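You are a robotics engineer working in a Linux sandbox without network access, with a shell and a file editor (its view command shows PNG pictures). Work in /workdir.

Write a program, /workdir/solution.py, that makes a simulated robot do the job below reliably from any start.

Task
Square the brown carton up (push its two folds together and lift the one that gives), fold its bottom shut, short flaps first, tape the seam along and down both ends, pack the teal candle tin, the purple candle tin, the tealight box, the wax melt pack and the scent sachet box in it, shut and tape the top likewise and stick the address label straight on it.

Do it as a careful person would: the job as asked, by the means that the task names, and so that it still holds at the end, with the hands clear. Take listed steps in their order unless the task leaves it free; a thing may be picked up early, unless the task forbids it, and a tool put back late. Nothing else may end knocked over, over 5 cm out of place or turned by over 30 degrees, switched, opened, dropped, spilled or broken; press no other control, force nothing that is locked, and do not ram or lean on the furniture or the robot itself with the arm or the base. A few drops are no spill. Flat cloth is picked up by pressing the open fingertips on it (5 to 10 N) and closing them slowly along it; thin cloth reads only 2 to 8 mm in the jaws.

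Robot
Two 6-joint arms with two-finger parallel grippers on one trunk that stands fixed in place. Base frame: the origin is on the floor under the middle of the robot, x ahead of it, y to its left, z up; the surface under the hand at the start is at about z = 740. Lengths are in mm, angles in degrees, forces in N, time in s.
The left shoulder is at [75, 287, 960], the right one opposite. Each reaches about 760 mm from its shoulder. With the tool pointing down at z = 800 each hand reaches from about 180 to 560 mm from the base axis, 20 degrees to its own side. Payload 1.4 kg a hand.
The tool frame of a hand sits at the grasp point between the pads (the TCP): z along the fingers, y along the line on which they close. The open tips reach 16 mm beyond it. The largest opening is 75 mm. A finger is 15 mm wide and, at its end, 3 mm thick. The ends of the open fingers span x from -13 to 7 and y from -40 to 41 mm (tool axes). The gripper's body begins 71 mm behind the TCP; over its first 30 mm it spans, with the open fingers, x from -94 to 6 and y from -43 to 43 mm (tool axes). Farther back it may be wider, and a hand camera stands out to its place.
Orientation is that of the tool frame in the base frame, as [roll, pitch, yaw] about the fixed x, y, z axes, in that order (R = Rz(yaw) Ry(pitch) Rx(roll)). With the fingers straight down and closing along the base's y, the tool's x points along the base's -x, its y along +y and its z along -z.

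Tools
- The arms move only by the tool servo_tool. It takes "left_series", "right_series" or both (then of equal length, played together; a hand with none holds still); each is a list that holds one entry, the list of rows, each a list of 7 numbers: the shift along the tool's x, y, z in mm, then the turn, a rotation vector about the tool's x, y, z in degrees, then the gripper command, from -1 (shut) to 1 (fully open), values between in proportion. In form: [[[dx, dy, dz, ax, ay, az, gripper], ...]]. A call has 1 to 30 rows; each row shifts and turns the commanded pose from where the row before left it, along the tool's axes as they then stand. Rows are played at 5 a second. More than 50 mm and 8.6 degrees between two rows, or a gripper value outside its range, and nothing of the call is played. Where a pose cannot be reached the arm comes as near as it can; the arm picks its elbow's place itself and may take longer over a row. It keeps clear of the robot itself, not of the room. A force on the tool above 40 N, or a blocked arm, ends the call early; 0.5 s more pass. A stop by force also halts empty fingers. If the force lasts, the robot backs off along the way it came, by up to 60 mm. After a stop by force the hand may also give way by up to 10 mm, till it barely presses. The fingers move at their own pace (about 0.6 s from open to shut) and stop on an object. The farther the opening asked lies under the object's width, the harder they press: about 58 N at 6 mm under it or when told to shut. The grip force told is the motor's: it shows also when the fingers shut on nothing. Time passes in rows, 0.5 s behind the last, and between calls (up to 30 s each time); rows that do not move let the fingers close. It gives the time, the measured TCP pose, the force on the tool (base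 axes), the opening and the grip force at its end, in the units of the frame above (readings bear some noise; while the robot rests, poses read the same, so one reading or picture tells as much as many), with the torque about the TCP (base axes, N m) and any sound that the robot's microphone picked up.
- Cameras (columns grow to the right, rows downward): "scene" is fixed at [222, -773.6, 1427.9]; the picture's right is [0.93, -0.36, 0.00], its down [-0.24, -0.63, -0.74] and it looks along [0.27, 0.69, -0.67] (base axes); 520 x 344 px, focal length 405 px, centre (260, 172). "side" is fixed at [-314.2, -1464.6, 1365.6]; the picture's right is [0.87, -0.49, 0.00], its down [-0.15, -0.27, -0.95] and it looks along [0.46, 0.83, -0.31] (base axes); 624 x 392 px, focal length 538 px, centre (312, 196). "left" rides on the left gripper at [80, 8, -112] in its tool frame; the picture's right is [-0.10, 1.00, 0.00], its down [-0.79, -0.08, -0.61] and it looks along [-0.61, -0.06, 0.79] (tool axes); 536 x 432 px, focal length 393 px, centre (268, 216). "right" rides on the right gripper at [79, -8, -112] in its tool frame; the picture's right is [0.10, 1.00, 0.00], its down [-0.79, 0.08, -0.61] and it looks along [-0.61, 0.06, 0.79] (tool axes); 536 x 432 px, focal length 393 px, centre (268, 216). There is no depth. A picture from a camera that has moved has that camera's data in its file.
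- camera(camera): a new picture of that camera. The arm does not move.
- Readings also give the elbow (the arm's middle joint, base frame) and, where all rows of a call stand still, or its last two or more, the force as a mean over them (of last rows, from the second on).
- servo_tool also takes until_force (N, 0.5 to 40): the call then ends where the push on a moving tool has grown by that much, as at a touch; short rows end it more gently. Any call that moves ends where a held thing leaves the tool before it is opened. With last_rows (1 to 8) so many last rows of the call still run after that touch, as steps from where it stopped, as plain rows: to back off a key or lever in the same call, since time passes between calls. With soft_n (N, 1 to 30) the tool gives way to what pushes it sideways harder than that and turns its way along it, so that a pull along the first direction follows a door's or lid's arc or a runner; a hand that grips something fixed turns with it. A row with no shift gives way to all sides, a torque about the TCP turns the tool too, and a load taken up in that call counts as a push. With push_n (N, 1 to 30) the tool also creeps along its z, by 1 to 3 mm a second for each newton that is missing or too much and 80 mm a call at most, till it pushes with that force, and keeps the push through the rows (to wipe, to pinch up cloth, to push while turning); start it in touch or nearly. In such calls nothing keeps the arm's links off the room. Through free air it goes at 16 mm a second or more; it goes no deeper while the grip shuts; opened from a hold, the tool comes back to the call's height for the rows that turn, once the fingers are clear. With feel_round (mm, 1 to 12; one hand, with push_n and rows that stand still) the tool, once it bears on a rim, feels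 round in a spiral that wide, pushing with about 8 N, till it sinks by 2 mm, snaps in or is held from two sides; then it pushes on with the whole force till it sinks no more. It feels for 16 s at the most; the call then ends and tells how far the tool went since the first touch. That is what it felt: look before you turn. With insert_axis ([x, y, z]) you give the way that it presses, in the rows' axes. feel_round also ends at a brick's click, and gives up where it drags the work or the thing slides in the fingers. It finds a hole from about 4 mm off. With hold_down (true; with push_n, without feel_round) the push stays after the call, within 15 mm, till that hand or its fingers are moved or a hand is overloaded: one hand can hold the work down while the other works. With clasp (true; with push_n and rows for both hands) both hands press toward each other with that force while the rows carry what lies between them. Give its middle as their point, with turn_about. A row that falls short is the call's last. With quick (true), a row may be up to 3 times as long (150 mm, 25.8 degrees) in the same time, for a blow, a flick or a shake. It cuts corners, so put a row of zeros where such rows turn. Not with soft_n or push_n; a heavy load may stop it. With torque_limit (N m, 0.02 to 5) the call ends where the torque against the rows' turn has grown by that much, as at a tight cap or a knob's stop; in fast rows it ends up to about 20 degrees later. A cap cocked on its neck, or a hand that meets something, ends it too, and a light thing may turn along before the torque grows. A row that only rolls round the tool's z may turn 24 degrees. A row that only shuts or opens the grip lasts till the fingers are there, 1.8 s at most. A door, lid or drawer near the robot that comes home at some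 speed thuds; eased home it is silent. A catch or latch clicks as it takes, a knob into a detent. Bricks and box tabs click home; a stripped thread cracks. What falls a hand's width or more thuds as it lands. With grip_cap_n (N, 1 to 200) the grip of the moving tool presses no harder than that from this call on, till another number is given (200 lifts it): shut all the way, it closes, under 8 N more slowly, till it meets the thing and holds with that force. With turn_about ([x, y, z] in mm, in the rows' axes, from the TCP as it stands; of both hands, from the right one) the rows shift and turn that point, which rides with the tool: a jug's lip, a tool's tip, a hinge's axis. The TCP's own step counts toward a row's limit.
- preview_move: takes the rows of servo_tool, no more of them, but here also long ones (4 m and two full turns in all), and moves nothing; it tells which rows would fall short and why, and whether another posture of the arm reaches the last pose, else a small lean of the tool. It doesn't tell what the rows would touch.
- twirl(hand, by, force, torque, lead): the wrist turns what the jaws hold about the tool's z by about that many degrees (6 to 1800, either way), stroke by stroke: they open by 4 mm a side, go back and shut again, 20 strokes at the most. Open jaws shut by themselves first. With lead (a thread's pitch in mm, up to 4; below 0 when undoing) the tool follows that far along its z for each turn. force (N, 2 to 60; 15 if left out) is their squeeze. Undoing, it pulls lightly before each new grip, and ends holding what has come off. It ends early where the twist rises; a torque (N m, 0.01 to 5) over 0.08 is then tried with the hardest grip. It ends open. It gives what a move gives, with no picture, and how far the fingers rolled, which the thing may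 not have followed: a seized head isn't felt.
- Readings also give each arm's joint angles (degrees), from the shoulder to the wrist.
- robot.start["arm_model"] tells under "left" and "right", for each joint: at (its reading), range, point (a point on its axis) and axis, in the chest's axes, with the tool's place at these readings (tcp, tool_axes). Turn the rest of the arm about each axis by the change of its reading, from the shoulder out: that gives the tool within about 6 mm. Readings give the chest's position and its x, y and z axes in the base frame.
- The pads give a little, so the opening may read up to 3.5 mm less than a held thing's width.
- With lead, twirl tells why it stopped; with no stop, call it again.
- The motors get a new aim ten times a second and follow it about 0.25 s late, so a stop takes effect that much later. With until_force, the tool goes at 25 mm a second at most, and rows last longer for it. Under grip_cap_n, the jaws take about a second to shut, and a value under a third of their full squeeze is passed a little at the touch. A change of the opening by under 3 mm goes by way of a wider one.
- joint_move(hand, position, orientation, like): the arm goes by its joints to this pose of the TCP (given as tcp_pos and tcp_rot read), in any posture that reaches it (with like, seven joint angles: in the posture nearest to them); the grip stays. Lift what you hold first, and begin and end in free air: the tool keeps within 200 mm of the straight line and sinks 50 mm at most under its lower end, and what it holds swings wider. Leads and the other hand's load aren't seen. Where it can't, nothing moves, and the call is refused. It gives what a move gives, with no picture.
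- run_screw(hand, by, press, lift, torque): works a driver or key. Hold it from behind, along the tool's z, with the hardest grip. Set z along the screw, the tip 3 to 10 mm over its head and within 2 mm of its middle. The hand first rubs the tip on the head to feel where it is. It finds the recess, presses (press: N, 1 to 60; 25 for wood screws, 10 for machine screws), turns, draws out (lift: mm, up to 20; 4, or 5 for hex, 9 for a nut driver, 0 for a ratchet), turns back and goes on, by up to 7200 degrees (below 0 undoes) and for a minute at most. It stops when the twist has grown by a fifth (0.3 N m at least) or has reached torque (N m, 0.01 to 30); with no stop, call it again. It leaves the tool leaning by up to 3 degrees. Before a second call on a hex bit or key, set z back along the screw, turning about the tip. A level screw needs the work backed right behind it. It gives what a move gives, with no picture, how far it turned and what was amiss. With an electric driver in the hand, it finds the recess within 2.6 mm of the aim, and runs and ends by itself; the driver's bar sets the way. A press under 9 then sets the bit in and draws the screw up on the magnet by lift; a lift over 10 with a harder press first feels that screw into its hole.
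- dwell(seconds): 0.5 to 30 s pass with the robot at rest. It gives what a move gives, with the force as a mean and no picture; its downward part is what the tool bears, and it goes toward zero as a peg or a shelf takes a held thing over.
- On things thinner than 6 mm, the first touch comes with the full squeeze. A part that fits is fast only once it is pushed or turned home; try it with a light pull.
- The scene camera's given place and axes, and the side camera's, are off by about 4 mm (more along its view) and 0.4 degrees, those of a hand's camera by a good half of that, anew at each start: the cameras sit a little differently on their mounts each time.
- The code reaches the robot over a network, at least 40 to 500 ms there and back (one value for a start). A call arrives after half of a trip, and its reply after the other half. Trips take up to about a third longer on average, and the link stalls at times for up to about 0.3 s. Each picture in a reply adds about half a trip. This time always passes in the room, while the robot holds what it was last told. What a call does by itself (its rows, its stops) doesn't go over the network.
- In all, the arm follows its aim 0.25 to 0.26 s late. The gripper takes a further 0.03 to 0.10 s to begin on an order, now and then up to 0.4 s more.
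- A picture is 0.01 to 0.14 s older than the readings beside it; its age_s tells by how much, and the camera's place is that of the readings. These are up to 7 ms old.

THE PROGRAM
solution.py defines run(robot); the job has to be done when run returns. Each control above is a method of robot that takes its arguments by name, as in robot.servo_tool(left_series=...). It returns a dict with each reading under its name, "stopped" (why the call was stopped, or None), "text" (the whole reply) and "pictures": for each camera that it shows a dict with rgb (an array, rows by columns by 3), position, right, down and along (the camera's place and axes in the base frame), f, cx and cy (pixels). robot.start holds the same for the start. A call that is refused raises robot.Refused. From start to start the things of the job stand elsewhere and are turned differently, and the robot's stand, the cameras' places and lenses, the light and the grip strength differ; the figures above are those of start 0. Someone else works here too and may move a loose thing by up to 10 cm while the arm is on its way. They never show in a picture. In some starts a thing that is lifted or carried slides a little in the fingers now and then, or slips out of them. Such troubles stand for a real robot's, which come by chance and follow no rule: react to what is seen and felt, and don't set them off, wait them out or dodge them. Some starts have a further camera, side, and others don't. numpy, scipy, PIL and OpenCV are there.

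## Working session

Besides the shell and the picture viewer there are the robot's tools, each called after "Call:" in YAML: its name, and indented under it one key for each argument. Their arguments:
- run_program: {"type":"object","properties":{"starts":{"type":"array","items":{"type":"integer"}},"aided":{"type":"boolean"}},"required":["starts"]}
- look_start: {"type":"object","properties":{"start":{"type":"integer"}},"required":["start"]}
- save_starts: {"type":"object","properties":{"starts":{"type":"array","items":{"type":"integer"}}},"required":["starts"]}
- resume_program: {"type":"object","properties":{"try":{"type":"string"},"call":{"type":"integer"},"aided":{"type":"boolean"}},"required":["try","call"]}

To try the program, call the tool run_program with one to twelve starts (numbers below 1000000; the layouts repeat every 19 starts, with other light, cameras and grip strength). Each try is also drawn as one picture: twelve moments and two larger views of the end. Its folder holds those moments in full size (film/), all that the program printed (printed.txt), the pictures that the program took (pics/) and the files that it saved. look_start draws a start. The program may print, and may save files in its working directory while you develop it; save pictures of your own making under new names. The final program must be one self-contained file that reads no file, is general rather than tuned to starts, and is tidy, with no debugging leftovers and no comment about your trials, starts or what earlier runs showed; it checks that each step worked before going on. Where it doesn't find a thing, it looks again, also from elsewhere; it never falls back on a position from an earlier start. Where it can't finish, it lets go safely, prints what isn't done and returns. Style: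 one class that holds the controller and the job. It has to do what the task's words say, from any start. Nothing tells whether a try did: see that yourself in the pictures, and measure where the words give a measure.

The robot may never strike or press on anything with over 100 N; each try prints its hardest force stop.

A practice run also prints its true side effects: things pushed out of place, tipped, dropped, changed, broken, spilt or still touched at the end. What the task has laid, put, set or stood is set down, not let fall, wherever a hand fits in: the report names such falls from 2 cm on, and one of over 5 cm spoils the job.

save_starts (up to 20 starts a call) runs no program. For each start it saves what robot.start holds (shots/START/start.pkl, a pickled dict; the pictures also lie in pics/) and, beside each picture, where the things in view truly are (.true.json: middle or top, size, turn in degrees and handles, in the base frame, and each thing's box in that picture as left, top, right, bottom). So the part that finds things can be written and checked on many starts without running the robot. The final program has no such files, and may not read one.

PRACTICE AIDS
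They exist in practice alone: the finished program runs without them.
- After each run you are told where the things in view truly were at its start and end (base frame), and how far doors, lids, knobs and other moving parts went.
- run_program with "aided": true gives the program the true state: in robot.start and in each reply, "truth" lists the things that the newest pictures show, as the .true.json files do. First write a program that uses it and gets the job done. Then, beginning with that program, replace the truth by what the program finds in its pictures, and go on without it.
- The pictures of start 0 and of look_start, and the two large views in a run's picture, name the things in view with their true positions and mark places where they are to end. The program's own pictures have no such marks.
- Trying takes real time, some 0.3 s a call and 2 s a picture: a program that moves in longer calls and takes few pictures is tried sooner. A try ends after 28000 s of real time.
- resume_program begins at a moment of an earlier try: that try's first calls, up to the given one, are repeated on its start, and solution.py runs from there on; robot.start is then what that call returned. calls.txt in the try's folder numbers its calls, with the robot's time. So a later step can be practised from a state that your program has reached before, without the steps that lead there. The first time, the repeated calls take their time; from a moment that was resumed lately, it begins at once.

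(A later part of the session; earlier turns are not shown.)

```bash
cd /workdir; cat src/a_head.py src/a_sight.py
```

```text
"""Squares a flat carton, shuts and tapes its bottom, packs it, shuts and tapes its top and labels it.

Lengths are in mm, angles in degrees and forces in N, in the robot's base frame.
A pose is a pair (position, rotation matrix).
"""
from types import SimpleNamespace

import cv2
import numpy as np
from scipy import ndimage
from scipy.optimize import least_squares, minimize
from scipy.spatial.transform import Rotation

HANDS = ('left', 'right')
SIDE = {'left': 1, 'right': -1}
OTHER = {'left': 'right', 'right': 'left'}
TABLE = 740.0
UP = np.array([0.0, 0.0, 1.0])

# The arms
JOINT_LOW = np.array([-148, -88, 14, -88, 2, -118.0])
JOINT_HIGH = np.array([173, 118, 160, 88, 178, 118.0])
STIFFNESS = np.array([340, 370, 350, 17, 13, 10.0])      # N m / rad
LEVER = np.array([7, 7, 6, 4, 3, 2.0])                   # about how far a degree moves the hand
ARM_GAP = 12.0                                           # the arms let each other come no nearer
BODY = [((35, 0, 835), (125, 435, 25)), ((-50, 0, 1300), (30, 30, 450)),     # boxes: centre and half size
        ((60, 300, 900), (45, 45, 50)), ((60, -300, 900), (45, 45, 50))]
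ARM_SPREAD = [0.4, 0.8, 1.0, 2, 2, 3, 0.6, 0.6, 1.5, 2, 2, 2]     # how far joints and tool are apt to be off
SCENE_SPREAD = [0.4, 0.4, 0.4, 4, 4, 8]
FLANGE = np.array([[0, 0, 1.0], [0, 1, 0], [-1, 0, 0]])
DOWN = np.diag([-1.0, 1, -1])
TIP = 16.0                                               # fingertips beyond the TCP
OPEN = 75.0
CAMERA = np.array([80.0, 0, -112])                       # a hand's camera, in tool axes
SIGHT = np.array([-0.47, 0, 0.88])                       # and the line of sight that is freest of the fingers

# Balls that fill a hand, in tool axes: x, y, z, radius. A finger's y counts from its pad.
FINGER = np.array([[-3, 1, 11, 5], [-5, 2, 0, 6], [-6, 3, -14, 7], [-21, 2, -14, 6],
                   [-6, 6, -30, 9], [-27, 5, -30, 9], [-45, 4, -37, 6], [-7, 12, -53, 13],
                   [-33, 12, -53, 13], [-60, 11, -55, 11], [-85, 10, -60, 10.0]])
PALM = np.array([[x, y, -80, 12] for x in (-83, -57, -31, -6) for y in (-33, 0, 33)]
                + [[-44, 0, z, 30] for z in (-110, -140, -170)]
                + [[x, 0, -123, 7] for x in (10, 35, 60)] + [[92, 0, -120, 19.0]])
BEHIND = 42                                              # the last balls of a hull, behind the fingers' ends

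# How the left and the right hand may stand when their fingertips push: yaw, pitch and roll
STANCES = [(-110, -20, 90), (-25, 10, 60), (-60, -15, 50), (-90, 0, 110), (-25, 10, 60), (-50, 15, 60)]

# The carton: half its length and width between the creases, a wall's height and a flap's length
HALF_LONG, HALF_WIDE, WALL, FLAP, CARD = 106.8, 76.7, 101.0, 76.0, 3.0

# The tape gun, in its own axes (x from handle to nose, z off its side plate)
ROLLER = np.array([141.5, -50.5, 0.0])
ROLLER_RADIUS = 12.0
GUN_WEIGHT = 3.5
GUN_BALLS = np.array([[37, 10, 0, 58], [100, -22, 0, 36], [138, -45, 12, 19], [138, -45, -12, 19]]
                     + [[x, -17, 0, 19.0] for x in (-45, -75, -105, -137)])

# Hue, saturation and brightness, where the table is grey with a brightness of 1
COLOURS = {'teal': ((160, 190), (0.28, 1), (0.15, 9)), 'purple': ((260, 325), (0.17, 1), (0.12, 9)),
           'yellow': ((35, 56), (0.42, 1), (0.25, 9)), 'pink': ((-18, 15), (0.14, 0.5), (0.45, 9)),
           'green': ((95, 152), (0.12, 0.6), (0.3, 9)), 'red': ((-10, 14), (0.52, 1), (0.2, 9)),
           'brown': ((21, 37), (0.26, 1), (0.2, 9)), 'tape': ((18, 35), (0.56, 1), (0.2, 9)),
           'white': ((0, 360), (0, 0.2), (1.2, 9)), 'black': ((0, 360), (0, 0.35), (0, 0.62))}


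class Failed(Exception):
    """A step could not be done."""


def turn(axis, angle):
    """Rotation matrices about the x (0), y (1) or z (2) axis."""
    angle = np.radians(np.asarray(angle, float))
    i, j = (axis + 1) % 3, (axis + 2) % 3
    matrix = np.zeros(angle.shape + (3, 3))
    matrix[..., axis, axis] = 1
    matrix[..., i, i] = matrix[..., j, j] = np.cos(angle)
    matrix[..., j, i] = np.sin(angle)
    matrix[..., i, j] = -np.sin(angle)
    return matrix


def rx(angle):
    return turn(0, angle)


def ry(angle):
    return turn(1, angle)


def rz(angle):
    return turn(2, angle)


def vec(*values):
    return np.array(values, float)


def sin(angle):
    return np.sin(np.radians(angle))


def cos(angle):
    return np.cos(np.radians(angle))


def wrap(angle, period=360.0):
    return (angle + period / 2) % period - period / 2


def capped(vector, length):
    return vector * length / max(length, np.linalg.norm(vector))


def heading(vector):
    return np.degrees(np.arctan2(vector[..., 1], vector[..., 0]))


def tool(yaw, pitch=0.0, roll=0.0):
    """The tool pointing down; pitch leans the fingers toward the heading yaw, roll to its left."""
    return rz(yaw) @ ry(-np.asarray(pitch, float)) @ rx(roll) @ DOWN


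def at_tip(point, rot):
    """The pose that has its fingertips at this point."""
    return point - TIP * rot[..., 2], rot


def blend(start, end, share):
    step = Rotation.from_matrix(start[1].T @ end[1]).as_rotvec()
    return start[0] + (end[0] - start[0]) * share, start[1] @ Rotation.from_rotvec(step * share).as_matrix()


def apart(first, second):
    """The distance and the angle between two poses."""
    return (np.linalg.norm(first[0] - second[0]),
            np.degrees(Rotation.from_matrix(first[1].T @ second[1]).magnitude()))


def forward(hand, joints):
    """The tool's pose, and the places of shoulder, elbow, the two wrist joints and the wrist's motor."""
    joints = np.asarray(joints, float)
    side = SIDE[hand]
    rot = rz(-side * joints[..., 0])
    shoulder = vec(60, 300 * side, 960) + rot @ vec(20, 0, 0)
    rot = rot @ ry(joints[..., 1])
    elbow = shoulder + rot @ vec(0, 0, 264)
    rot = rot @ ry(joints[..., 2] - 90)
    wrist = elbow + rot @ vec(245, 0, 60)
    rot = rot @ ry(joints[..., 3])
    knuckle = wrist + rot @ vec(74, 0, 0)
    motor = knuckle + rot @ vec(0, 0, 60)
    rot = rot @ rz(side * (joints[..., 4] - 90)) @ rx(-side * joints[..., 5])
    return (knuckle + rot @ vec(166.3, 0, -44), rot @ FLANGE), (shoulder, elbow, wrist, knuckle, motor)


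def inverse(hand, pose):
    """The joint angles of a pose or of many; nan where the arm is too short."""
    pos, rot = pose
    side = SIDE[hand]
    knuckle = pos - 166.3 * rot[..., 2] - 44 * rot[..., 0] - vec(60, 300 * side, 960)
    swing = heading(knuckle)
    rest = rz(-swing) @ rot @ FLANGE.T
    yaw = np.degrees(np.arcsin(np.clip(rest[..., 1, 0], -1, 1)))
    pitch = wrap(np.degrees(np.arctan2(-rest[..., 2, 0], rest[..., 0, 0])) - 90) + 90
    rest = np.swapaxes(ry(pitch) @ rz(yaw), -1, -2) @ rest
    roll = np.degrees(np.arctan2(rest[..., 2, 1], rest[..., 1, 1]))
    out = np.hypot(knuckle[..., 0], knuckle[..., 1]) - 20 - 74 * cos(pitch)
    rise = knuckle[..., 2] + 74 * sin(pitch)
    forearm = np.hypot(245, 60)
    with np.errstate(invalid='ignore'):
        bend = np.arccos((out ** 2 + rise ** 2 - 264 ** 2 - forearm ** 2) / (2 * 264 * forearm))
    lift = np.degrees(np.arctan2(out, rise) - np.arctan2(forearm * np.sin(bend), 264 + forearm * np.cos(bend)))
    elbow = np.degrees(bend + np.arctan2(60, 245))
    return np.stack([-side * swing, lift, elbow, pitch - lift - elbow + 90, 90 + side * yaw, -side * roll], -1)


def slack(joints):
    """How far the nearest joint is from its end."""
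    return np.nan_to_num(np.minimum(joints - JOINT_LOW, JOINT_HIGH - joints).min(-1), nan=-99.0)


def levers(hand, joints, point):
    """How far a point that rides with the tool moves with each joint, in m / rad."""
    (pos, rot), _ = forward(hand, joints + np.degrees(1e-4) * np.eye(7, 6))
    moved = pos + rot @ (rot[6].T @ (point - pos[6]))
    return (moved[:6] - point) / 0.1


def loaded(hand, pose, *loads):
    """The aim at which the soft arm rests at this pose while it exerts the (point, force) loads."""
    joints = inverse(hand, pose)
    if slack(joints) < -20:
        return pose
    torque = sum(levers(hand, joints, point) @ force for point, force in loads)
    return forward(hand, np.clip(joints + np.degrees(torque / STIFFNESS), JOINT_LOW + 1, JOINT_HIGH - 1))[0]


def tip_of(pose):
    return pose[0] + TIP * pose[1][..., 2]


def pushing(hand, pose, force):
    """The aim for pushing with the fingertips."""
    return loaded(hand, pose, (tip_of(pose), force))


def hull(hand, joints, width=0.0, held=None):
    """Centres and radii of the balls that fill an arm, its hand and what that holds."""
    (pos, rot), (shoulder, elbow, wrist, knuckle, motor) = forward(hand, joints)
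    finger = FINGER + vec(0, width / 2, 0, 0)
    fingers = np.stack([finger, finger * vec(1, -1, 1, 1)], 1).reshape(-1, 4)
    balls = np.vstack(([] if held is None else [held]) + [fingers, PALM])
    centres = pos[..., None, :] + balls[:, :3] @ np.swapaxes(rot, -1, -2)
    links = [motor, (knuckle + wrist) / 2] + [wrist + (elbow - wrist) * k / 5 for k in range(6)]
    links += [(elbow + shoulder) / 2]
    return (np.float32(np.concatenate([centres, np.stack(links, -2)], -2)),
            np.float32(np.concatenate([balls[:, 3], [34, 36] + [38] * 7])))


def block(centre, rot, half):
    """A box that the hands keep clear of; centre and rot may differ from moment to moment."""
    return np.float32(centre)[..., None, :], np.float32(rot), np.float32(half)


def clearance(centres, radii, blocks):
    """The least distance between balls and boxes."""
    least = np.full(centres.shape[:-2], 999.0)
    for centre, rot, half in blocks:
        x, y, z = np.moveaxis(np.abs((centres - centre) @ rot) - half, -1, 0)
        distance = np.sqrt(np.maximum(x, 0) ** 2 + np.maximum(y, 0) ** 2 + np.maximum(z, 0) ** 2)
        distance += np.minimum(np.maximum(np.maximum(x, y), z), 0)
        least = np.minimum(least, (distance - radii).min(-1))
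    return least


def spacing(first, second):
    """The least distance between two hulls."""
    (a, ra), (b, rb) = first, second
    square = (a ** 2).sum(-1)[..., None] + (b ** 2).sum(-1)[..., None, :] - 2 * a @ np.swapaxes(b, -1, -2)
    return (np.sqrt(np.maximum(square, 0)) - ra[:, None] - rb).min((-1, -2))


def standing_blocks(centre, yaw, top, short=0.0, long=0.0):
    """The walls of a standing carton and its upper flaps, which are folded in by these angles."""
    blocks = []
    for side, out, half, angle, drop in ((0, HALF_LONG, HALF_WIDE, short, 4), (90, HALF_WIDE, HALF_LONG, long, 0)):
        for outward in (rz(yaw + side), rz(yaw + side + 180)):
            foot = centre + out * outward[..., 0]
            height = top - TABLE - drop
            flap = outward @ ry(-np.asarray(angle))
            blocks += [block(foot + UP * height / 2, outward, (2, half, height / 2)),
                       block(foot + UP * height + flap[..., 2] * FLAP / 2, flap, (2, half, FLAP / 2))]
    return blocks


def prism(length, width, low, high, middle=(0, 0)):
    """The corners of an upright box."""
    return np.array([[middle[0] + x * length / 2, middle[1] + y * width / 2, z]
                     for x in (-1, 1) for y in (-1, 1) for z in (low, high)])


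def drum(radius, low, high, middle=(0, 0)):
    """Points round the two rims of an upright cylinder."""
    return np.array([[middle[0] + radius * cos(angle), middle[1] + radius * sin(angle), z]
                     for angle in range(0, 360, 15) for z in (low, high)])


def placed(parts, place):
    """The parts of a thing that stands on the table at place: x, y and yaw."""
    return [part @ rz(place[2]).T + vec(place[0], place[1], TABLE) for part in parts]


def corrected(pose, error):
    """A pose turned and shifted in its own axes."""
    return pose[0] + pose[1] @ error[3:], pose[1] @ Rotation.from_rotvec(error[:3], degrees=True).as_matrix()


def true_pose(hand, pose, error):
    """Where a tool truly is that reads this pose, given the errors of its six joints and of its mount."""
    joints = inverse(hand, pose)
    return corrected(forward(hand, joints + error[:6])[0], error[6:]) if slack(joints) > -90 else pose


def read_pose(hand, pose, error):
    """What a tool reads that truly has this pose."""
    joints = inverse(hand, corrected(pose, -error[6:]))
    return forward(hand, joints - error[:6])[0] if slack(joints) > -90 else pose


def true_camera(view, error):
    """The pose of a view's camera, given the error of its arm or of its mount."""
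    if view.name not in HANDS:
        return corrected(view.stated, error)
    pos, rot = true_pose(view.name, view.tool, error)
    change = rot @ view.tool[1].T
    return pos + change @ (view.stated[0] - view.tool[0]), change @ view.stated[1]


def project(view, points):
    """Where points show in a view, as columns and rows."""
    local = (points - view.camera[0]) @ view.camera[1]
    return view.centre + view.focus * local[..., :2] / np.maximum(local[..., 2:], 10.0)


def cast(view, pixels, height):
    """Where the rays of these pixels come to a height."""
    pos, rot = view.camera
    rays = np.concatenate([(pixels - view.centre) / view.focus, np.ones(pixels.shape[:-1] + (1,))], -1) @ rot.T
    return pos + rays * (height - pos[2]) / np.minimum(rays[..., 2:], -1e-3)


def sample(view, image, points):
    """The values of an image at points of the room; nan where they are hidden or out of view."""
    columns, rows = np.moveaxis(np.round(project(view, points)).astype(int), -1, 0)
    inside = (columns >= 0) & (columns < image.shape[1]) & (rows >= 0) & (rows < image.shape[0])
    columns, rows = columns * inside, rows * inside
    return np.where(inside & (view.clear[rows, columns] > 1), image[rows, columns], np.nan)


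def coloured(view, colour):
    """The mask of the pixels that have one of the COLOURS."""
    (first, last), (pale, strong), (dark, bright) = COLOURS[colour]
    hue, saturation, value = np.moveaxis(view.hsv, -1, 0)
    return (((hue - first) % 360 <= last - first) & (saturation >= pale) & (saturation <= strong)
            & (value >= dark) & (value <= bright))


def patches(view, colour):
    """A colour's mask without holes, and its patches' outlines but for the stretches that are hidden."""
    if colour not in view.patches:
        mask = np.uint8(coloured(view, colour) & (view.clear > 0))
        mask = cv2.morphologyEx(mask, cv2.MORPH_OPEN, np.ones((2, 2)), anchor=(0, 0))
        mask = cv2.morphologyEx(np.roll(mask, (1, 1), (0, 1)), cv2.MORPH_CLOSE, np.ones((3, 3)))
        contours = sorted(cv2.findContours(mask, cv2.RETR_EXTERNAL, cv2.CHAIN_APPROX_NONE)[0], key=len)[::-1]
        cv2.drawContours(mask, contours, -1, 1, cv2.FILLED)
        outlines = [points[view.clear[points[:, 1], points[:, 0]] > 3] for points in (c[:, 0] for c in contours)]
        view.patches[colour] = mask, [points[::len(points) // 150 + 1] for points in outlines if len(points) > 12]
    return view.patches[colour]


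def outside(pixels, points):
    """How far pixels lie outside the convex hull of points; below 0 within it."""
    corners = points[cv2.convexHull(np.float32(points), returnPoints=False)[:, 0]]
    edges = np.roll(corners, -1, 0) - corners
    normals = edges[:, ::-1] * (1, -1) / (np.linalg.norm(edges, axis=1)[:, None] + 1e-9)
    return (pixels @ normals.T - (corners * normals).sum(1)).max(1)


def misfit(view, pixels, parts):
    """How far the pixels of a patch's rim lie from the outline of a thing made of convex parts."""
    return np.min([outside(pixels, project(view, part)) for part in parts], 0) + 1.0


def magnification(view, parts):
    """Pixels to the mm."""
    return view.focus / max((parts[0].mean(0) - view.camera[0]) @ view.camera[1][:, 2], 60.0)


def rim(view, colour, parts, gate):
    """The pixels of a colour's outlines that lie within gate mm of a thing's outline."""
    pixels = np.vstack(patches(view, colour)[1] + [np.zeros((0, 2))])
    return pixels[np.abs(misfit(view, pixels, parts)) < gate * magnification(view, parts) + 1.5]


def refine(residuals, numbers, expected, spread, rounds):
    """The numbers that make the residuals (pixels) small but for strays, and keep near what is expected."""
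    numbers = np.array(numbers, float)
    for _ in range(rounds):
        errors = residuals(numbers)
        slopes = np.array([residuals(numbers + step) - errors for step in 0.02 * np.eye(len(numbers))]) / 0.02
        weights = 1 / (1 + (errors / (1 + 2 * np.median(np.abs(errors)) if len(errors) else 1)) ** 2)
        pull = 1 / np.broadcast_to(spread, len(numbers)) ** 2
        step = np.linalg.solve(slopes * weights @ slopes.T + np.diag(pull),
                               slopes * weights @ errors + pull * (numbers - expected))
        numbers -= step
        if np.abs(step).max() < 0.1:
            break
    return numbers


def fit(views, colour, shape, guess, gates=(30, 10, 4)):
    """The numbers, near a guess, for which shape gives the parts that match a colour's outlines."""
    numbers = guess
    for gate in gates:
        rims = [(view, rim(view, colour, shape(numbers), gate)) for view in views]

        def residuals(trial):
            parts = shape(trial)
            return np.concatenate([misfit(view, pixels, parts) for view, pixels in rims])

        numbers = refine(residuals, numbers, guess, 6.0, 5)
    return numbers


def match(views, colour, parts):
    """How well a thing agrees with a colour along its outline (1 at best), and the share of that which is seen."""
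    inner, outer, share = [], [], 0.0
    for view in views:
        size = magnification(view, parts)
        outlines = [project(view, part) for part in parts]
        ring = []
        for points in outlines:
            corners = points[cv2.convexHull(np.float32(points), returnPoints=False)[:, 0]]
            closed = np.vstack([corners, corners[:1]])
            run = np.concatenate([[0], np.cumsum(np.linalg.norm(np.diff(closed, axis=0), axis=1))])
            stops = np.linspace(0, run[-1], 61)
            ring.append(np.stack([np.interp(stops, run, closed[:, k]) for k in (0, 1)], -1))
        middles = np.vstack([(points[1:] + points[:-1]) / 2 for points in ring])
        steps = np.vstack([np.diff(points, axis=0) for points in ring])
        normals = steps[:, ::-1] * (1, -1) / (np.linalg.norm(steps, axis=1)[:, None] + 1e-9) * (1.5 + 3 * size)
        bare = np.min([outside(middles + normals, points) for points in outlines], 0) > 0
        columns, rows = np.round(np.stack([middles - normals, middles + normals])[:, bare]).astype(int).transpose(2, 0, 1)
        height, width = view.clear.shape
        columns, rows = np.clip(columns, 0, width - 1), np.clip(rows, 0, height - 1)
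        seen = (view.clear[rows, columns] > 1).all(0)
        within, without = patches(view, colour)[0][rows, columns][:, seen]
        inner += list(within)
        outer += list(without)
        share += seen.mean()
    return (np.mean(np.array(inner) > np.array(outer)) if inner else 0.0), share


def search(view, colour, parts):
    """The place at which a thing best matches a patch of its colour in a view, or None."""
    best, mark = None, 0.0
    for pixels in patches(view, colour)[1][:5]:
        middle = parts[0].mean(0)
        points = cast(view, pixels, TABLE + middle[2])
        centre = (points.min(0) + points.max(0)) / 2
        span = np.ptp(points, axis=0).max() / np.ptp(np.vstack(parts), axis=0).max()
        if not (0.25 < span < 3 and 120 < centre[0] < 900 and -850 < centre[1] < 560):
            continue
        guesses = [vec(*(centre - rz(yaw) @ middle)[:2], yaw) for yaw in range(-90, 90, 15)]
        guess = min(guesses, key=lambda place: np.abs(misfit(view, pixels, placed(parts, place))).mean())
        place = fit([view], colour, lambda place: placed(parts, place), guess, (40, 12, 5))
        agreed, share = match([view], colour, placed(parts, place))
        if agreed > 0.6 and share > 0.4 and agreed * share > mark:
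            best, mark = place, agreed * share
    return best


# Each thing's colour and its convex parts
TEAL, PURPLE, TEALIGHTS, WAX, SACHET = ('teal candle tin', 'purple candle tin', 'tealight box', 'wax melt pack',
                                        'scent sachet box')
CARTON, GUN, LABEL = 'carton', 'tape gun', 'label'
GOODS = (TEAL, PURPLE, TEALIGHTS, WAX, SACHET)
SHAPES = {TEAL: ('teal', [drum(26, 0, 38)]), PURPLE: ('purple', [drum(26, 0, 38)]),
          TEALIGHTS: ('yellow', [prism(82, 42, 0, 36)]), WAX: ('pink', [prism(90, 46, 0, 24)]),
          SACHET: ('green', [prism(60, 40, 0, 22)]), CARTON: ('brown', [prism(362, 250, 0, 9)]),
          GUN: ('red', [drum(37, 50, 52, (35, 8)), prism(131, 21, 12, 41, (-91, -18))]),
          LABEL: ('white', [prism(102, 62, 74, 75)])}
# The room that things take up, where that is more than their colour shows
BULK = {GUN: [prism(116, 116, 0, 58, (35, 8)), prism(131, 24, 0, 42, (-91, -18)), prism(110, 70, 0, 54, (112, -32))],
        LABEL: [prism(122, 120, 0, 75, (35, 0)), prism(100, 60, 72, 77)]}
LOOKOUTS = [('left', (330, 300)), ('left', (560, 300)), ('left', (700, 120)), ('right', (640, -80)),
            ('right', (330, -30)), ('right', (560, -620)), ('right', (350, -620)), ('right', (450, -300))]
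```

```bash
cd /workdir; cat src/b_motion.py src/c_survey.py src/d_carton.py
```

```text
def gun_rotation(trail, lean):
    """The gun nose down, its nose leaning by this much toward the heading that it leaves the tape at."""
    return rz(trail) @ rx(90) @ rz(np.asarray(lean, float) - 90)


class Packer:
    """The controller and the job."""

    def __init__(self, robot):
        self.robot = robot
        self.state = robot.start
        self.error = {'left': np.zeros(12), 'right': np.zeros(12), 'scene': np.zeros(6)}
        self.command = {hand: self.reading(hand) for hand in HANDS}
        self.grip = {hand: OPEN if self.width(hand) > OPEN - 5 else 0.0 for hand in HANDS}
        self.held = dict.fromkeys(HANDS)
        self.grey = {}
        self.places = {}
        self.shapes = dict(SHAPES)
        self.random = np.random.default_rng(1)
        self.blocks = {'table': [block((500, 0, TABLE - 50), np.eye(3), (700, 1200, 50))],
                       'robot': [block(centre, np.eye(3), half) for centre, half in BODY]}

    # Readings

    def reading(self, hand):
        rot = Rotation.from_euler('xyz', self.state[hand + '_tcp_rot'], degrees=True).as_matrix()
        return vec(*self.state[hand + '_tcp_pos']), rot

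    def pose(self, hand):
        return true_pose(hand, self.reading(hand), self.error[hand])

    def aim(self, hand):
        return true_pose(hand, self.command[hand], self.error[hand])

    def tip(self, hand):
        return tip_of(self.pose(hand))

    def width(self, hand):
        return self.state[hand + '_grip_width']

    def joints(self, hand):
        return inverse(hand, self.pose(hand))

    def slack(self, hand, joints):
        return slack(joints - self.error[hand][:6])

    def force(self, hand):
        return vec(*self.state.get(hand + '_mean force', self.state[hand + '_wrist_force']))

    def effort(self, hand):
        """The push of the fingertips, told from how far they stay behind their aim."""
        lever = levers(hand, self.joints(hand), self.tip(hand))
        give = 1000 * lever.T @ (lever / STIFFNESS[:, None])
        return np.linalg.solve(give, tip_of(self.aim(hand)) - self.tip(hand))

    # Motion

    def play(self, paths, step=40.0, rest=0, **options):
        """Moves the hands together through their lists of aims. Returns why they stopped short, or None."""
        dense = {hand: [self.command[hand]] for hand in paths}
        for goals in zip(*paths.values()):
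            goals = [read_pose(hand, goal, self.error[hand]) for hand, goal in zip(paths, goals)]
            gaps = np.array([apart(dense[hand][-1], goal) for hand, goal in zip(paths, goals)])
            count = max(1, int(np.ceil((gaps / (step, min(8.0, step / 3))).max())))
            for hand, goal in zip(paths, goals):
                start = dense[hand][-1]
                dense[hand] += [blend(start, goal, (k + 1) / count) for k in range(count)]
        rows = {}
        for hand, poses in dense.items():
            poses += poses[-1:] * rest
            rows[hand] = [[*(a[1].T @ (b[0] - a[0])).tolist(),
                           *Rotation.from_matrix(a[1].T @ b[1]).as_rotvec(degrees=True).tolist(),
                           float(2 * self.grip[hand] / OPEN - 1)] for a, b in zip(poses, poses[1:])]
        count = len(next(iter(rows.values())))
        for first in range(0, count, 30):
            self.state = self.robot.servo_tool(
                **{hand + '_series': [rows[hand][first:first + 30]] for hand in rows}, **options)
            self.command.update({hand: dense[hand][min(first + 30, count)] for hand in paths})
            short = [hand for hand in paths if any(key.startswith(hand + ' hand out') for key in self.state)]
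            for hand in HANDS if self.state['stopped'] else short:
                self.command[hand] = self.reading(hand)
            if self.state['stopped'] or short:
                return self.state['stopped'] or 'out of reach'
        return None

    def move(self, hand, *poses, **options):
        return self.play({hand: poses}, **options)

    def shift(self, hand, offset, **options):
        pos, rot = self.aim(hand)
        return self.move(hand, (pos + offset, rot), **options)

    def follow(self, paths, limit, tries=3):
        """Leads fingertips along poses against what resists them, with up to this force. Returns their lag."""
        sag = {hand: self.effort(hand) for hand in paths}
        for goals in zip(*paths.values()):
            for _ in range(tries):
                self.play({hand: [pushing(hand, goal, sag[hand] + capped(self.effort(hand) - sag[hand], limit))]
                           for hand, goal in zip(paths, goals)}, step=10)
                lag = max(np.linalg.norm(tip_of(goal) - self.tip(hand)) for hand, goal in zip(paths, goals))
                if lag < 5:
                    break
        return lag

    def wait(self, seconds):
        self.state = self.robot.dwell(seconds=seconds)

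    def set_grip(self, hand, width, **options):
        self.grip[hand] = width
        self.move(hand, self.aim(hand), **options)

    def obstacles(self, *ignored):
        return [item for name, items in self.blocks.items() if name not in ignored for item in items]

    def hull(self, hand, joints=None, width=None):
        return hull(hand, self.joints(hand) if joints is None else joints,
                    self.grip[hand] if width is None else width, self.held[hand])

    def room(self, hand, joints, width=None):
        """For each posture, how far the arm stays from things, from the other arm and from its joints' ends."""
        joints = np.nan_to_num(joints, nan=-999.0)
        balls = self.hull(hand, joints, width)
        return np.minimum.reduce([clearance(*balls, self.obstacles()), 4 * self.slack(hand, joints),
                                  spacing(balls, self.hull(OTHER[hand])) - ARM_GAP])

    def route(self, hand, start, goal):
        """Joint postures that lead from start to goal clear of everything."""
        def line(first, second):
            count = int(np.abs((second - first) * LEVER).sum() / 15) + 2
            return first + (second - first) * np.linspace(0, 1, count)[:, None]

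        def free(first, second):
            path = line(first, second)
            needed = np.minimum.reduce([np.full(len(path), wanted)] + [
                have - 2 + 0.15 * np.abs((path - end) * LEVER).sum(-1) for end, have in ends])
            return (self.room(hand, path) >= needed).all()

        ends = [(end, self.room(hand, end)) for end in (start, goal)]
        for wanted in (30.0, 15.0, 6.0):
            if free(start, goal):
                return line(start, goal)
            trees = [[[start]], [[goal]]]
            for attempt in range(250):
                grown, other = trees[attempt % 2], trees[1 - attempt % 2]
                branch = grown[self.random.integers(len(grown))]
                pos, rot = forward(hand, branch[-1])[0]
                node = inverse(hand, (pos + self.random.normal((0, 0, 50), 50), rot))
                if slack(node) < 3 or attempt % 3 == 2:
                    node = branch[-1] + self.random.normal(0, (15, 12, 12, 25, 25, 30))
                if not free(branch[-1], node):
                    continue
                grown.append(branch + [node])
                for twig in sorted(other, key=lambda twig: np.abs((twig[-1] - node) * LEVER).sum())[:2]:
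                    if free(node, twig[-1]):
                        nodes = (branch + [node] + twig[::-1])[::1 if attempt % 2 == 0 else -1]
                        path = []
                        while len(nodes) > 1:
                            far = next(k for k in range(len(nodes) - 1, 0, -1)
                                       if k == 1 or free(nodes[0], nodes[k]))
                            path.append(line(nodes[0], nodes[far]))
                            nodes = nodes[far:]
                        return np.vstack(path)
        raise Failed(f'the {hand} hand finds no free way')

    def travel(self, hand, goal, step=40.0):
        """Takes a hand through free air to a pose."""
        target = inverse(hand, goal)
        if self.slack(hand, target) < 0:
            raise Failed(f'the {hand} hand cannot reach where it has to go')
        for _ in range(3):
            start = inverse(hand, self.aim(hand))
            path = self.route(hand, start if slack(start) > 0 else self.joints(hand), target)
            poses = [self.aim(hand)]
            dense = list(zip(*forward(hand, path)[0]))
            for pose, following in zip(dense, dense[1:]):
                distance, angle = apart(poses[-1], following)
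                if distance > step or angle > min(8.0, step / 3):
                    poses.append(pose)
            if not self.move(hand, *poses[1:], goal, step=step):
                return
        raise Failed(f'the {hand} hand was stopped on its way')

    def rate(self, paths, solid, touched, width):
        """Marks for alternative paths, given for each hand as poses [alternative, moment].

        A mark of 1 means room enough; below 0 something is in the way. There are marks for the joints' ends,
        for the blocks and for the other arm. The fingers' ends may meet the touched blocks.
        """
        joints = {hand: inverse(hand, path) for hand, path in paths.items()}
        marks = [self.slack(hand, angles).min(-1) / 12 for hand, angles in joints.items()]
        able = np.min(marks, 0) > -1.5
        hulls = [self.hull(hand, angles[able], width) for hand, angles in joints.items()]
        rooms = [np.minimum(clearance(centres, radii, solid) / 15,
                            clearance(centres[..., -BEHIND:, :], radii[-BEHIND:], touched) / 10)
                 for centres, radii in hulls]
        hulls += [self.hull(hand) for hand in HANDS if hand not in paths]
        for room in rooms + [(spacing(*hulls) - ARM_GAP) / 15]:
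            marks.append(np.full(len(able), -5.0))
            marks[-1][able] = room.min(-1)
        return np.minimum(marks, 1)

    def plan(self, make, ranges, solid, touched=(), width=None):
        """Searches for the numbers with which make gives the paths that have the most room.

        Each range is (lowest, liked, highest). Returns the paths, their lowest mark and the numbers.
        """
        low, liked, high = np.array(ranges, float).T
        numbers = np.vstack([liked, self.random.triangular(low, liked, high, (400, len(low)))])
        elite, scores = np.zeros((0, len(low))), np.zeros((0, 2))
        for attempt in range(14):
            marks = self.rate(make(*numbers.T[..., None]), solid, touched, width)
            cost = (((numbers - liked) / (high - low)) ** 2).sum(-1)
            scores = np.vstack([scores, np.stack([marks.min(0) + 0.3 * marks.sum(0) - cost, marks.min(0)], -1)])
            order = np.argsort(-scores[:, 0])[:24]
            elite, scores = np.vstack([elite, numbers])[order], scores[order]
            if attempt >= 3 and scores[0, 1] > 0.9:
                break
            first, second, third = elite[self.random.integers(len(elite), size=(3, 90))]
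            numbers = first + 0.5 * (second - third) + self.random.normal(0, 0.02, first.shape) * (high - low)
            numbers = np.clip(numbers, low, high)
        paths = {hand: list(zip(pos[0], np.broadcast_to(rot[0], pos[0].shape + (3,))))
                 for hand, (pos, rot) in make(*elite[0, :, None, None]).items()}
        return paths, scores[0, 1], elite[0]

    def gather(self, poses, width=0.0):
        """Takes both hands through free air to their poses."""
        for hand in HANDS:
            self.grip[hand] = width
        order = sorted(HANDS, key=lambda hand: -self.room(hand, inverse(hand, poses[hand])))
        for hand in order:
            self.travel(hand, poses[hand])

    # Sight

    def look(self, camera):
        """A new view of a camera: its picture in hue, saturation and brightness, and what the robot hides in it."""
        picture = self.robot.camera(camera=camera)['pictures'][camera]
        view = SimpleNamespace(
            name=camera, focus=picture['f'], centre=vec(picture['cx'], picture['cy']) - 0.5, patches={},
            stated=(vec(*picture['position']), np.array([picture[key] for key in ('right', 'down', 'along')]).T),
            tool=self.reading(camera) if camera in HANDS else None)
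        view.camera = true_camera(view, self.error[camera])
        rgb = cv2.GaussianBlur(np.float32(picture['rgb']), (0, 0), 0.7)
        height, width = rgb.shape[:2]
        spots = cast(view, np.stack(np.meshgrid(np.arange(0, width, 4), np.arange(0, height, 4)), -1), TABLE)
        coarse = rgb[::4, ::4]
        table = ((np.abs(spots - (480, -130, TABLE)) < (220, 520, 1)).all(-1) & (np.abs(coarse.max(-1) - 160) < 75)
                 & (coarse.min(-1) > 0.75 * coarse.max(-1)))
        greys = self.grey.setdefault(camera, [])
        if table.mean() > 0.1 or not greys:
            greys.append(np.median(coarse[table], 0) if table.any() else vec(150, 150, 150))
        view.hsv = cv2.cvtColor(np.float32(rgb / np.median(greys, 0)), cv2.COLOR_RGB2HSV)
        hidden, near = np.zeros((2, height, width), np.uint8)
        for hand in HANDS:
            centres, radii = hull(hand, self.joints(hand), self.width(hand))
            depths = ((centres - view.camera[0]) @ view.camera[1])[:, 2]
            for pixel, depth, radius in zip(np.round(project(view, centres)).astype(int), depths, radii):
                if depth > radius + 15:
                    cv2.circle(near, pixel.tolist(), int(view.focus * (radius + 18) / depth), 1, -1)
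                    if radius > 25 and hand != camera:
                        cv2.circle(hidden, pixel.tolist(), int(view.focus * (radius + 8) / depth), 1, -1)
        hidden |= cv2.morphologyEx(near & coloured(view, 'black'), cv2.MORPH_OPEN, np.ones((5, 5)))
        view.clear = ndimage.distance_transform_cdt(np.pad(hidden == 0, 1))[1:-1, 1:-1]
        return view

    def calibrate(self, views):
        """Finds the things, and the errors of arms and cameras that make all views agree on their places."""
        sights = []
        for name, (colour, parts) in self.shapes.items():
            found = [(view, search(view, colour, parts)) for view in views]
            found = [(view, place) for view, place in found if place is not None]
            if found:
                spots = np.array([place[:2] for _, place in found])
                gaps = np.linalg.norm(spots[:, None] - spots, axis=-1)
                typical = np.minimum(gaps, 80).sum(0).argmin()
                self.places[name] = found[typical][1]
                sights += [(view, name, rim(view, colour, placed(parts, place), 5))
                           for (view, place), gap in zip(found, gaps[typical]) if gap < 80]
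        self.adjust(views, sights)
        sights = []
        for name, place in self.places.items():
            colour, parts = self.shapes[name]
            for view in views:
                agreed, share = match([view], colour, placed(parts, place))
                if agreed > 0.5 and share > 0.2:
                    sights.append((view, name, rim(view, colour, placed(parts, place), 3)))
        self.adjust(views, sights)

    def adjust(self, views, sights):
        """Refines errors and places so that each (view, thing, rim) fits."""
        values = {**self.error, **self.places}
        ends = np.cumsum([len(value) for value in values.values()])
        spans = {name: slice(end - len(values[name]), end) for name, end in zip(values, ends)}
        known = {}

        def residuals(numbers):
            keys = [(k, *numbers[spans[view.name]], *numbers[spans[name]]) for k, (view, name, _) in enumerate(sights)]
            for key, (view, name, pixels) in zip(keys, sights):
                if key not in known:
                    view.camera = true_camera(view, numbers[spans[view.name]])
                    known[key] = misfit(view, pixels[::len(pixels) // 40 + 1],
                                        placed(self.shapes[name][1], numbers[spans[name]]))
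            return np.concatenate([known[key] for key in keys])

        places = np.concatenate(list(self.places.values()))
        spread = np.concatenate([ARM_SPREAD, ARM_SPREAD, SCENE_SPREAD]) / 10
        numbers = refine(residuals, np.concatenate(list(values.values())), np.concatenate([0 * spread, places]),
                         np.concatenate([spread, np.full(len(places), 20)]), 7)
        for name, span in spans.items():
            (self.error if name in self.error else self.places)[name] = numbers[span]
        for view in views:
            view.camera = true_camera(view, self.error[view.name])

    def peek(self, hand, target, distance=380, stance=(0, 15, 0)):
        """Takes a hand to where its camera sees a point, and looks. The stance's yaw counts from the arm's heading."""
        toward = heading(target - vec(60, 300 * SIDE[hand], 0))

        def make(yaw, pitch, roll, away):
            rot = tool(toward + yaw, pitch, roll)
            return {hand: (target - rot @ CAMERA - away[..., None] * (rot @ SIGHT), rot)}

        ranges = [(value - span, value, value + span) for value, span in zip((*stance, distance), (50, 35, 35, 130))]
        paths, mark, _ = self.plan(make, ranges, self.obstacles())
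        if mark > 0.4:
            self.travel(hand, paths[hand][0])
        return self.look(hand)

    def park(self, hand):
        self.travel(hand, (vec(190, 540 * SIDE[hand], 980), tool(55 * SIDE[hand])))

    def note(self, name, place):
        """Takes note of where a thing lies."""
        self.places[name] = place = np.array(place, float)
        rot = rz(place[2])
        self.blocks[name] = [block(rot @ (part.min(0) + part.max(0)) / 2 + vec(*place[:2], TABLE), rot,
                                   np.ptp(part, axis=0) / 2) for part in BULK.get(name, self.shapes[name][1])]

    def find_furniture(self, views):
        """Finds the poster's foot and the table's front and left edges, as steps in brightness."""
        def step(points, normals):
            near, far = (np.array([sample(view, view.hsv[..., 2], points + side * normals) for view in views])
                         for side in (1, -1))
            seen = np.isfinite(near + far)
            rise = np.where(seen, np.clip((near - far) / (near + far + 0.1), -0.12, 0.12), 0)
            return rise.sum((0, -1)) / (seen.sum((0, -1)) + 20)

        x, y, yaw = np.meshgrid(np.arange(540, 880, 7), np.arange(-450, -60, 20), np.arange(-15, 16, 3))
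        rots = rz(yaw.reshape(-1, 1))
        feet = np.stack([x.ravel(), y.ravel(), np.full(x.size, TABLE)], -1)
        best = step(feet[:, None] + np.linspace(-210, 210, 22)[:, None] * rots[..., 1], 9 * rots[..., 0]).argmax()
        foot, board = feet[best], rots[best, 0] @ ry(18)
        self.blocks['poster'] = [block(foot + board @ vec(75, 0, 130), board, (80, 230, 190))]
        self.blocks['wall'] = [block(foot + vec(170, 0, 0), np.eye(3), (50, 1200, 600))]
        spots = np.array([self.places[name][:2] for name in GOODS if name in self.places] + [(400, 100)])
        xs, ys = np.arange(120, spots[:, 0].min() - 20, 4), np.arange(spots[:, 1].max() + 25, 700, 4)
        lines = np.stack(np.meshgrid(xs, np.linspace(-650, 300, 60), TABLE, indexing='ij'), -1)[:, :, 0]
        steps = step(lines, vec(5, 0, 0))
        self.front = xs[steps > 0.6 * steps.max()].max() if steps.max() > 0 else xs[-1]
        lines = np.stack(np.meshgrid(self.front + np.linspace(20, 500, 40), ys, TABLE), -1)[:, :, 0]
        steps = np.abs(step(lines, vec(0, -5, 0)))
        self.left_edge = ys[steps >= 0.6 * steps.max()].min()

    def survey(self):
        """Finds all things and calibrates arms and cameras on them."""
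        self.blocks['unknown'] = [block((500, 0, TABLE), np.eye(3), (400, 900, 85)),
                                  block((800, -200, TABLE), np.eye(3), (220, 600, 340))]
        for hand in HANDS:
            self.park(hand)
        views = [self.look('scene')]
        seen = {name: search(views[0], *shape) for name, shape in self.shapes.items()}
        goods = np.median([seen[name] for name in GOODS if seen[name] is not None] + [vec(440, 120, 0)], 0)
        goods, right = vec(*goods[:2], TABLE), vec(470, -520, TABLE)
        middle = vec(420, -230, TABLE) if seen[CARTON] is None else vec(*seen[CARTON][:2], TABLE)
        between = (goods + middle) / 2
        for hand, looks in (('left', ((goods, (0, 10, 0)), (goods, (75, 0, 0)), (goods, (-70, 5, 0)),
                                      (goods, (20, 20, 35)), (between, (-10, 15, -30)), (between, (30, 30, 0)))),
                            ('right', ((right, (0, 15, 0)), (middle, (-70, 0, 0)), (middle, (10, 10, 30)),
                                       (between, (70, 5, 0)), (goods, (0, 35, 0)), (between, (-20, 15, -30))))):
            views += [self.peek(hand, target, stance=stance) for target, stance in looks]
            self.park(hand)
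        self.calibrate(views)
        for hand, target in LOOKOUTS:
            if len(self.places) < len(self.shapes):
                views.append(self.peek(hand, vec(*target, TABLE)))
                self.park(hand)
                for name in self.shapes.keys() - self.places.keys():
                    place = search(views[-1], *self.shapes[name])
                    if place is not None:
                        self.places[name] = place
        missing = self.shapes.keys() - self.places.keys()
        if missing:
            raise Failed('not found: ' + ', '.join(sorted(missing)))
        self.find_furniture(views)
        del self.blocks['unknown']
        self.places[CARTON][2] = wrap(self.places[CARTON][2] + 90, 180) - 90
        self.places[LABEL][2] = wrap(self.places[LABEL][2], 180)
        for name, place in self.places.items():
            self.note(name, place)

    # The standing carton

    def note_carton(self, centre, yaw):
        self.centre, self.yaw = vec(centre[0], centre[1], TABLE), yaw
        self.blocks['carton'] = standing_blocks(self.centre, yaw, self.top, *self.flaps)

    def on_carton(self, along, across, height):
        """A point given along the seam, across it and above the carton's upper creases."""
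        return self.centre + np.stack(np.broadcast_arrays(along, across, self.top - TABLE + height), -1) @ rz(self.yaw).T

    def slide(self, centre, yaw):
        """Takes the standing carton by its end walls and slides it to another place."""
        shares = vec(0, 0, 0, 0.25, 0.5, 0.75, 1, 1, 1)
        out = HALF_LONG + vec(35, 30, 2, 2, 2, 2, 2, 30, 35)
        rise = vec(60, 0, 0, 0, 0, 0, 0, 0, 60) + self.top - TABLE - 65
        centres = self.centre + np.outer(shares, centre - self.centre)
        yaws = self.yaw + shares * (yaw - self.yaw)
        along = rz(yaws)[..., 0]
        tips = {hand: centres - SIDE[hand] * out[:, None] * along + np.outer(rise, UP) for hand in HANDS}

        def make(*stances):
            return {hand: at_tip(tips[hand], rz(yaws - yaws.mean()) @ tool(*stances[3 * k:3 * k + 3]))
                    for k, hand in enumerate(HANDS)}

        paths, mark, _ = self.plan(make, STANCES, self.obstacles('carton'),
                                   standing_blocks(centres, yaws, self.top, *self.flaps), 0)
        self.gather({hand: paths[hand][0] for hand in HANDS})
        aims = {hand: [pushing(hand, pose, SIDE[hand] * 5.0 * along[k] * (2 <= k <= 6))
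                       for k, pose in enumerate(paths[hand])] for hand in HANDS}
        self.play({hand: [aims[hand][1], paths[hand][2]] + aims[hand][2:7] + [paths[hand][6]] + aims[hand][7:]
                   for hand in HANDS}, step=15)
        self.note_carton(centre, yaw)

    def fold(self, short, ends):
        """Folds two opposite flaps in, one with each hand, so that the carton stays where it is.

        They are held at the given angles for a while, since card springs back the less for it.
        """
        shares = np.concatenate([[0, 0], np.linspace(0, 1, 9), [0.8, 0.62, 0.45]])
        gaps = vec(35, 20, *[4] * 10, 12, 30)
        angles = dict(zip(HANDS, np.outer(ends, shares)))

        def make(aside, *stances):
            paths = {}
            for k, hand in enumerate(HANDS):
                outward = rz(self.yaw + 90 * short + 90 * SIDE[hand])
                flap = outward @ ry(-angles[hand])
                hinge = self.on_carton(0, 0, -4 * short) + outward[:, 0] * (HALF_LONG if short else HALF_WIDE)
                tips = hinge + (48 if short else 60) * flap[..., 2] + gaps[:, None] * flap[..., 0]
                tips[0] += 40 * UP
                lean = outward @ ry(stances[6 + k] * (0.5 - shares)) @ outward.T
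                paths[hand] = at_tip(tips + SIDE[hand] * aside[..., None] * outward[:, 1],
                                     lean @ tool(*stances[3 * k:3 * k + 3]))
            return paths

        folded = (angles['left'] + angles['right']) / 2
        blocks = standing_blocks(self.centre, self.yaw, self.top, *((folded, 0) if short else (90, folded)))
        paths, mark, _ = self.plan(make, [(-45, 0, 45)] + STANCES + [(-20, 0, 50)] * 2,
                                   self.obstacles('carton'), blocks, 0)
        self.gather({hand: paths[hand][0] for hand in HANDS})
        self.play({hand: paths[hand][1:3] for hand in HANDS}, step=15)
        lag = self.follow({hand: paths[hand][3:11] for hand in HANDS}, 12)
        self.wait(15)
        self.log('held', lag)
        self.play({hand: paths[hand][11:] for hand in HANDS}, step=10)
        self.flaps = (0.6 * min(ends), 0) if short else (90, 47)
        self.note_carton(self.centre, self.yaw)
```

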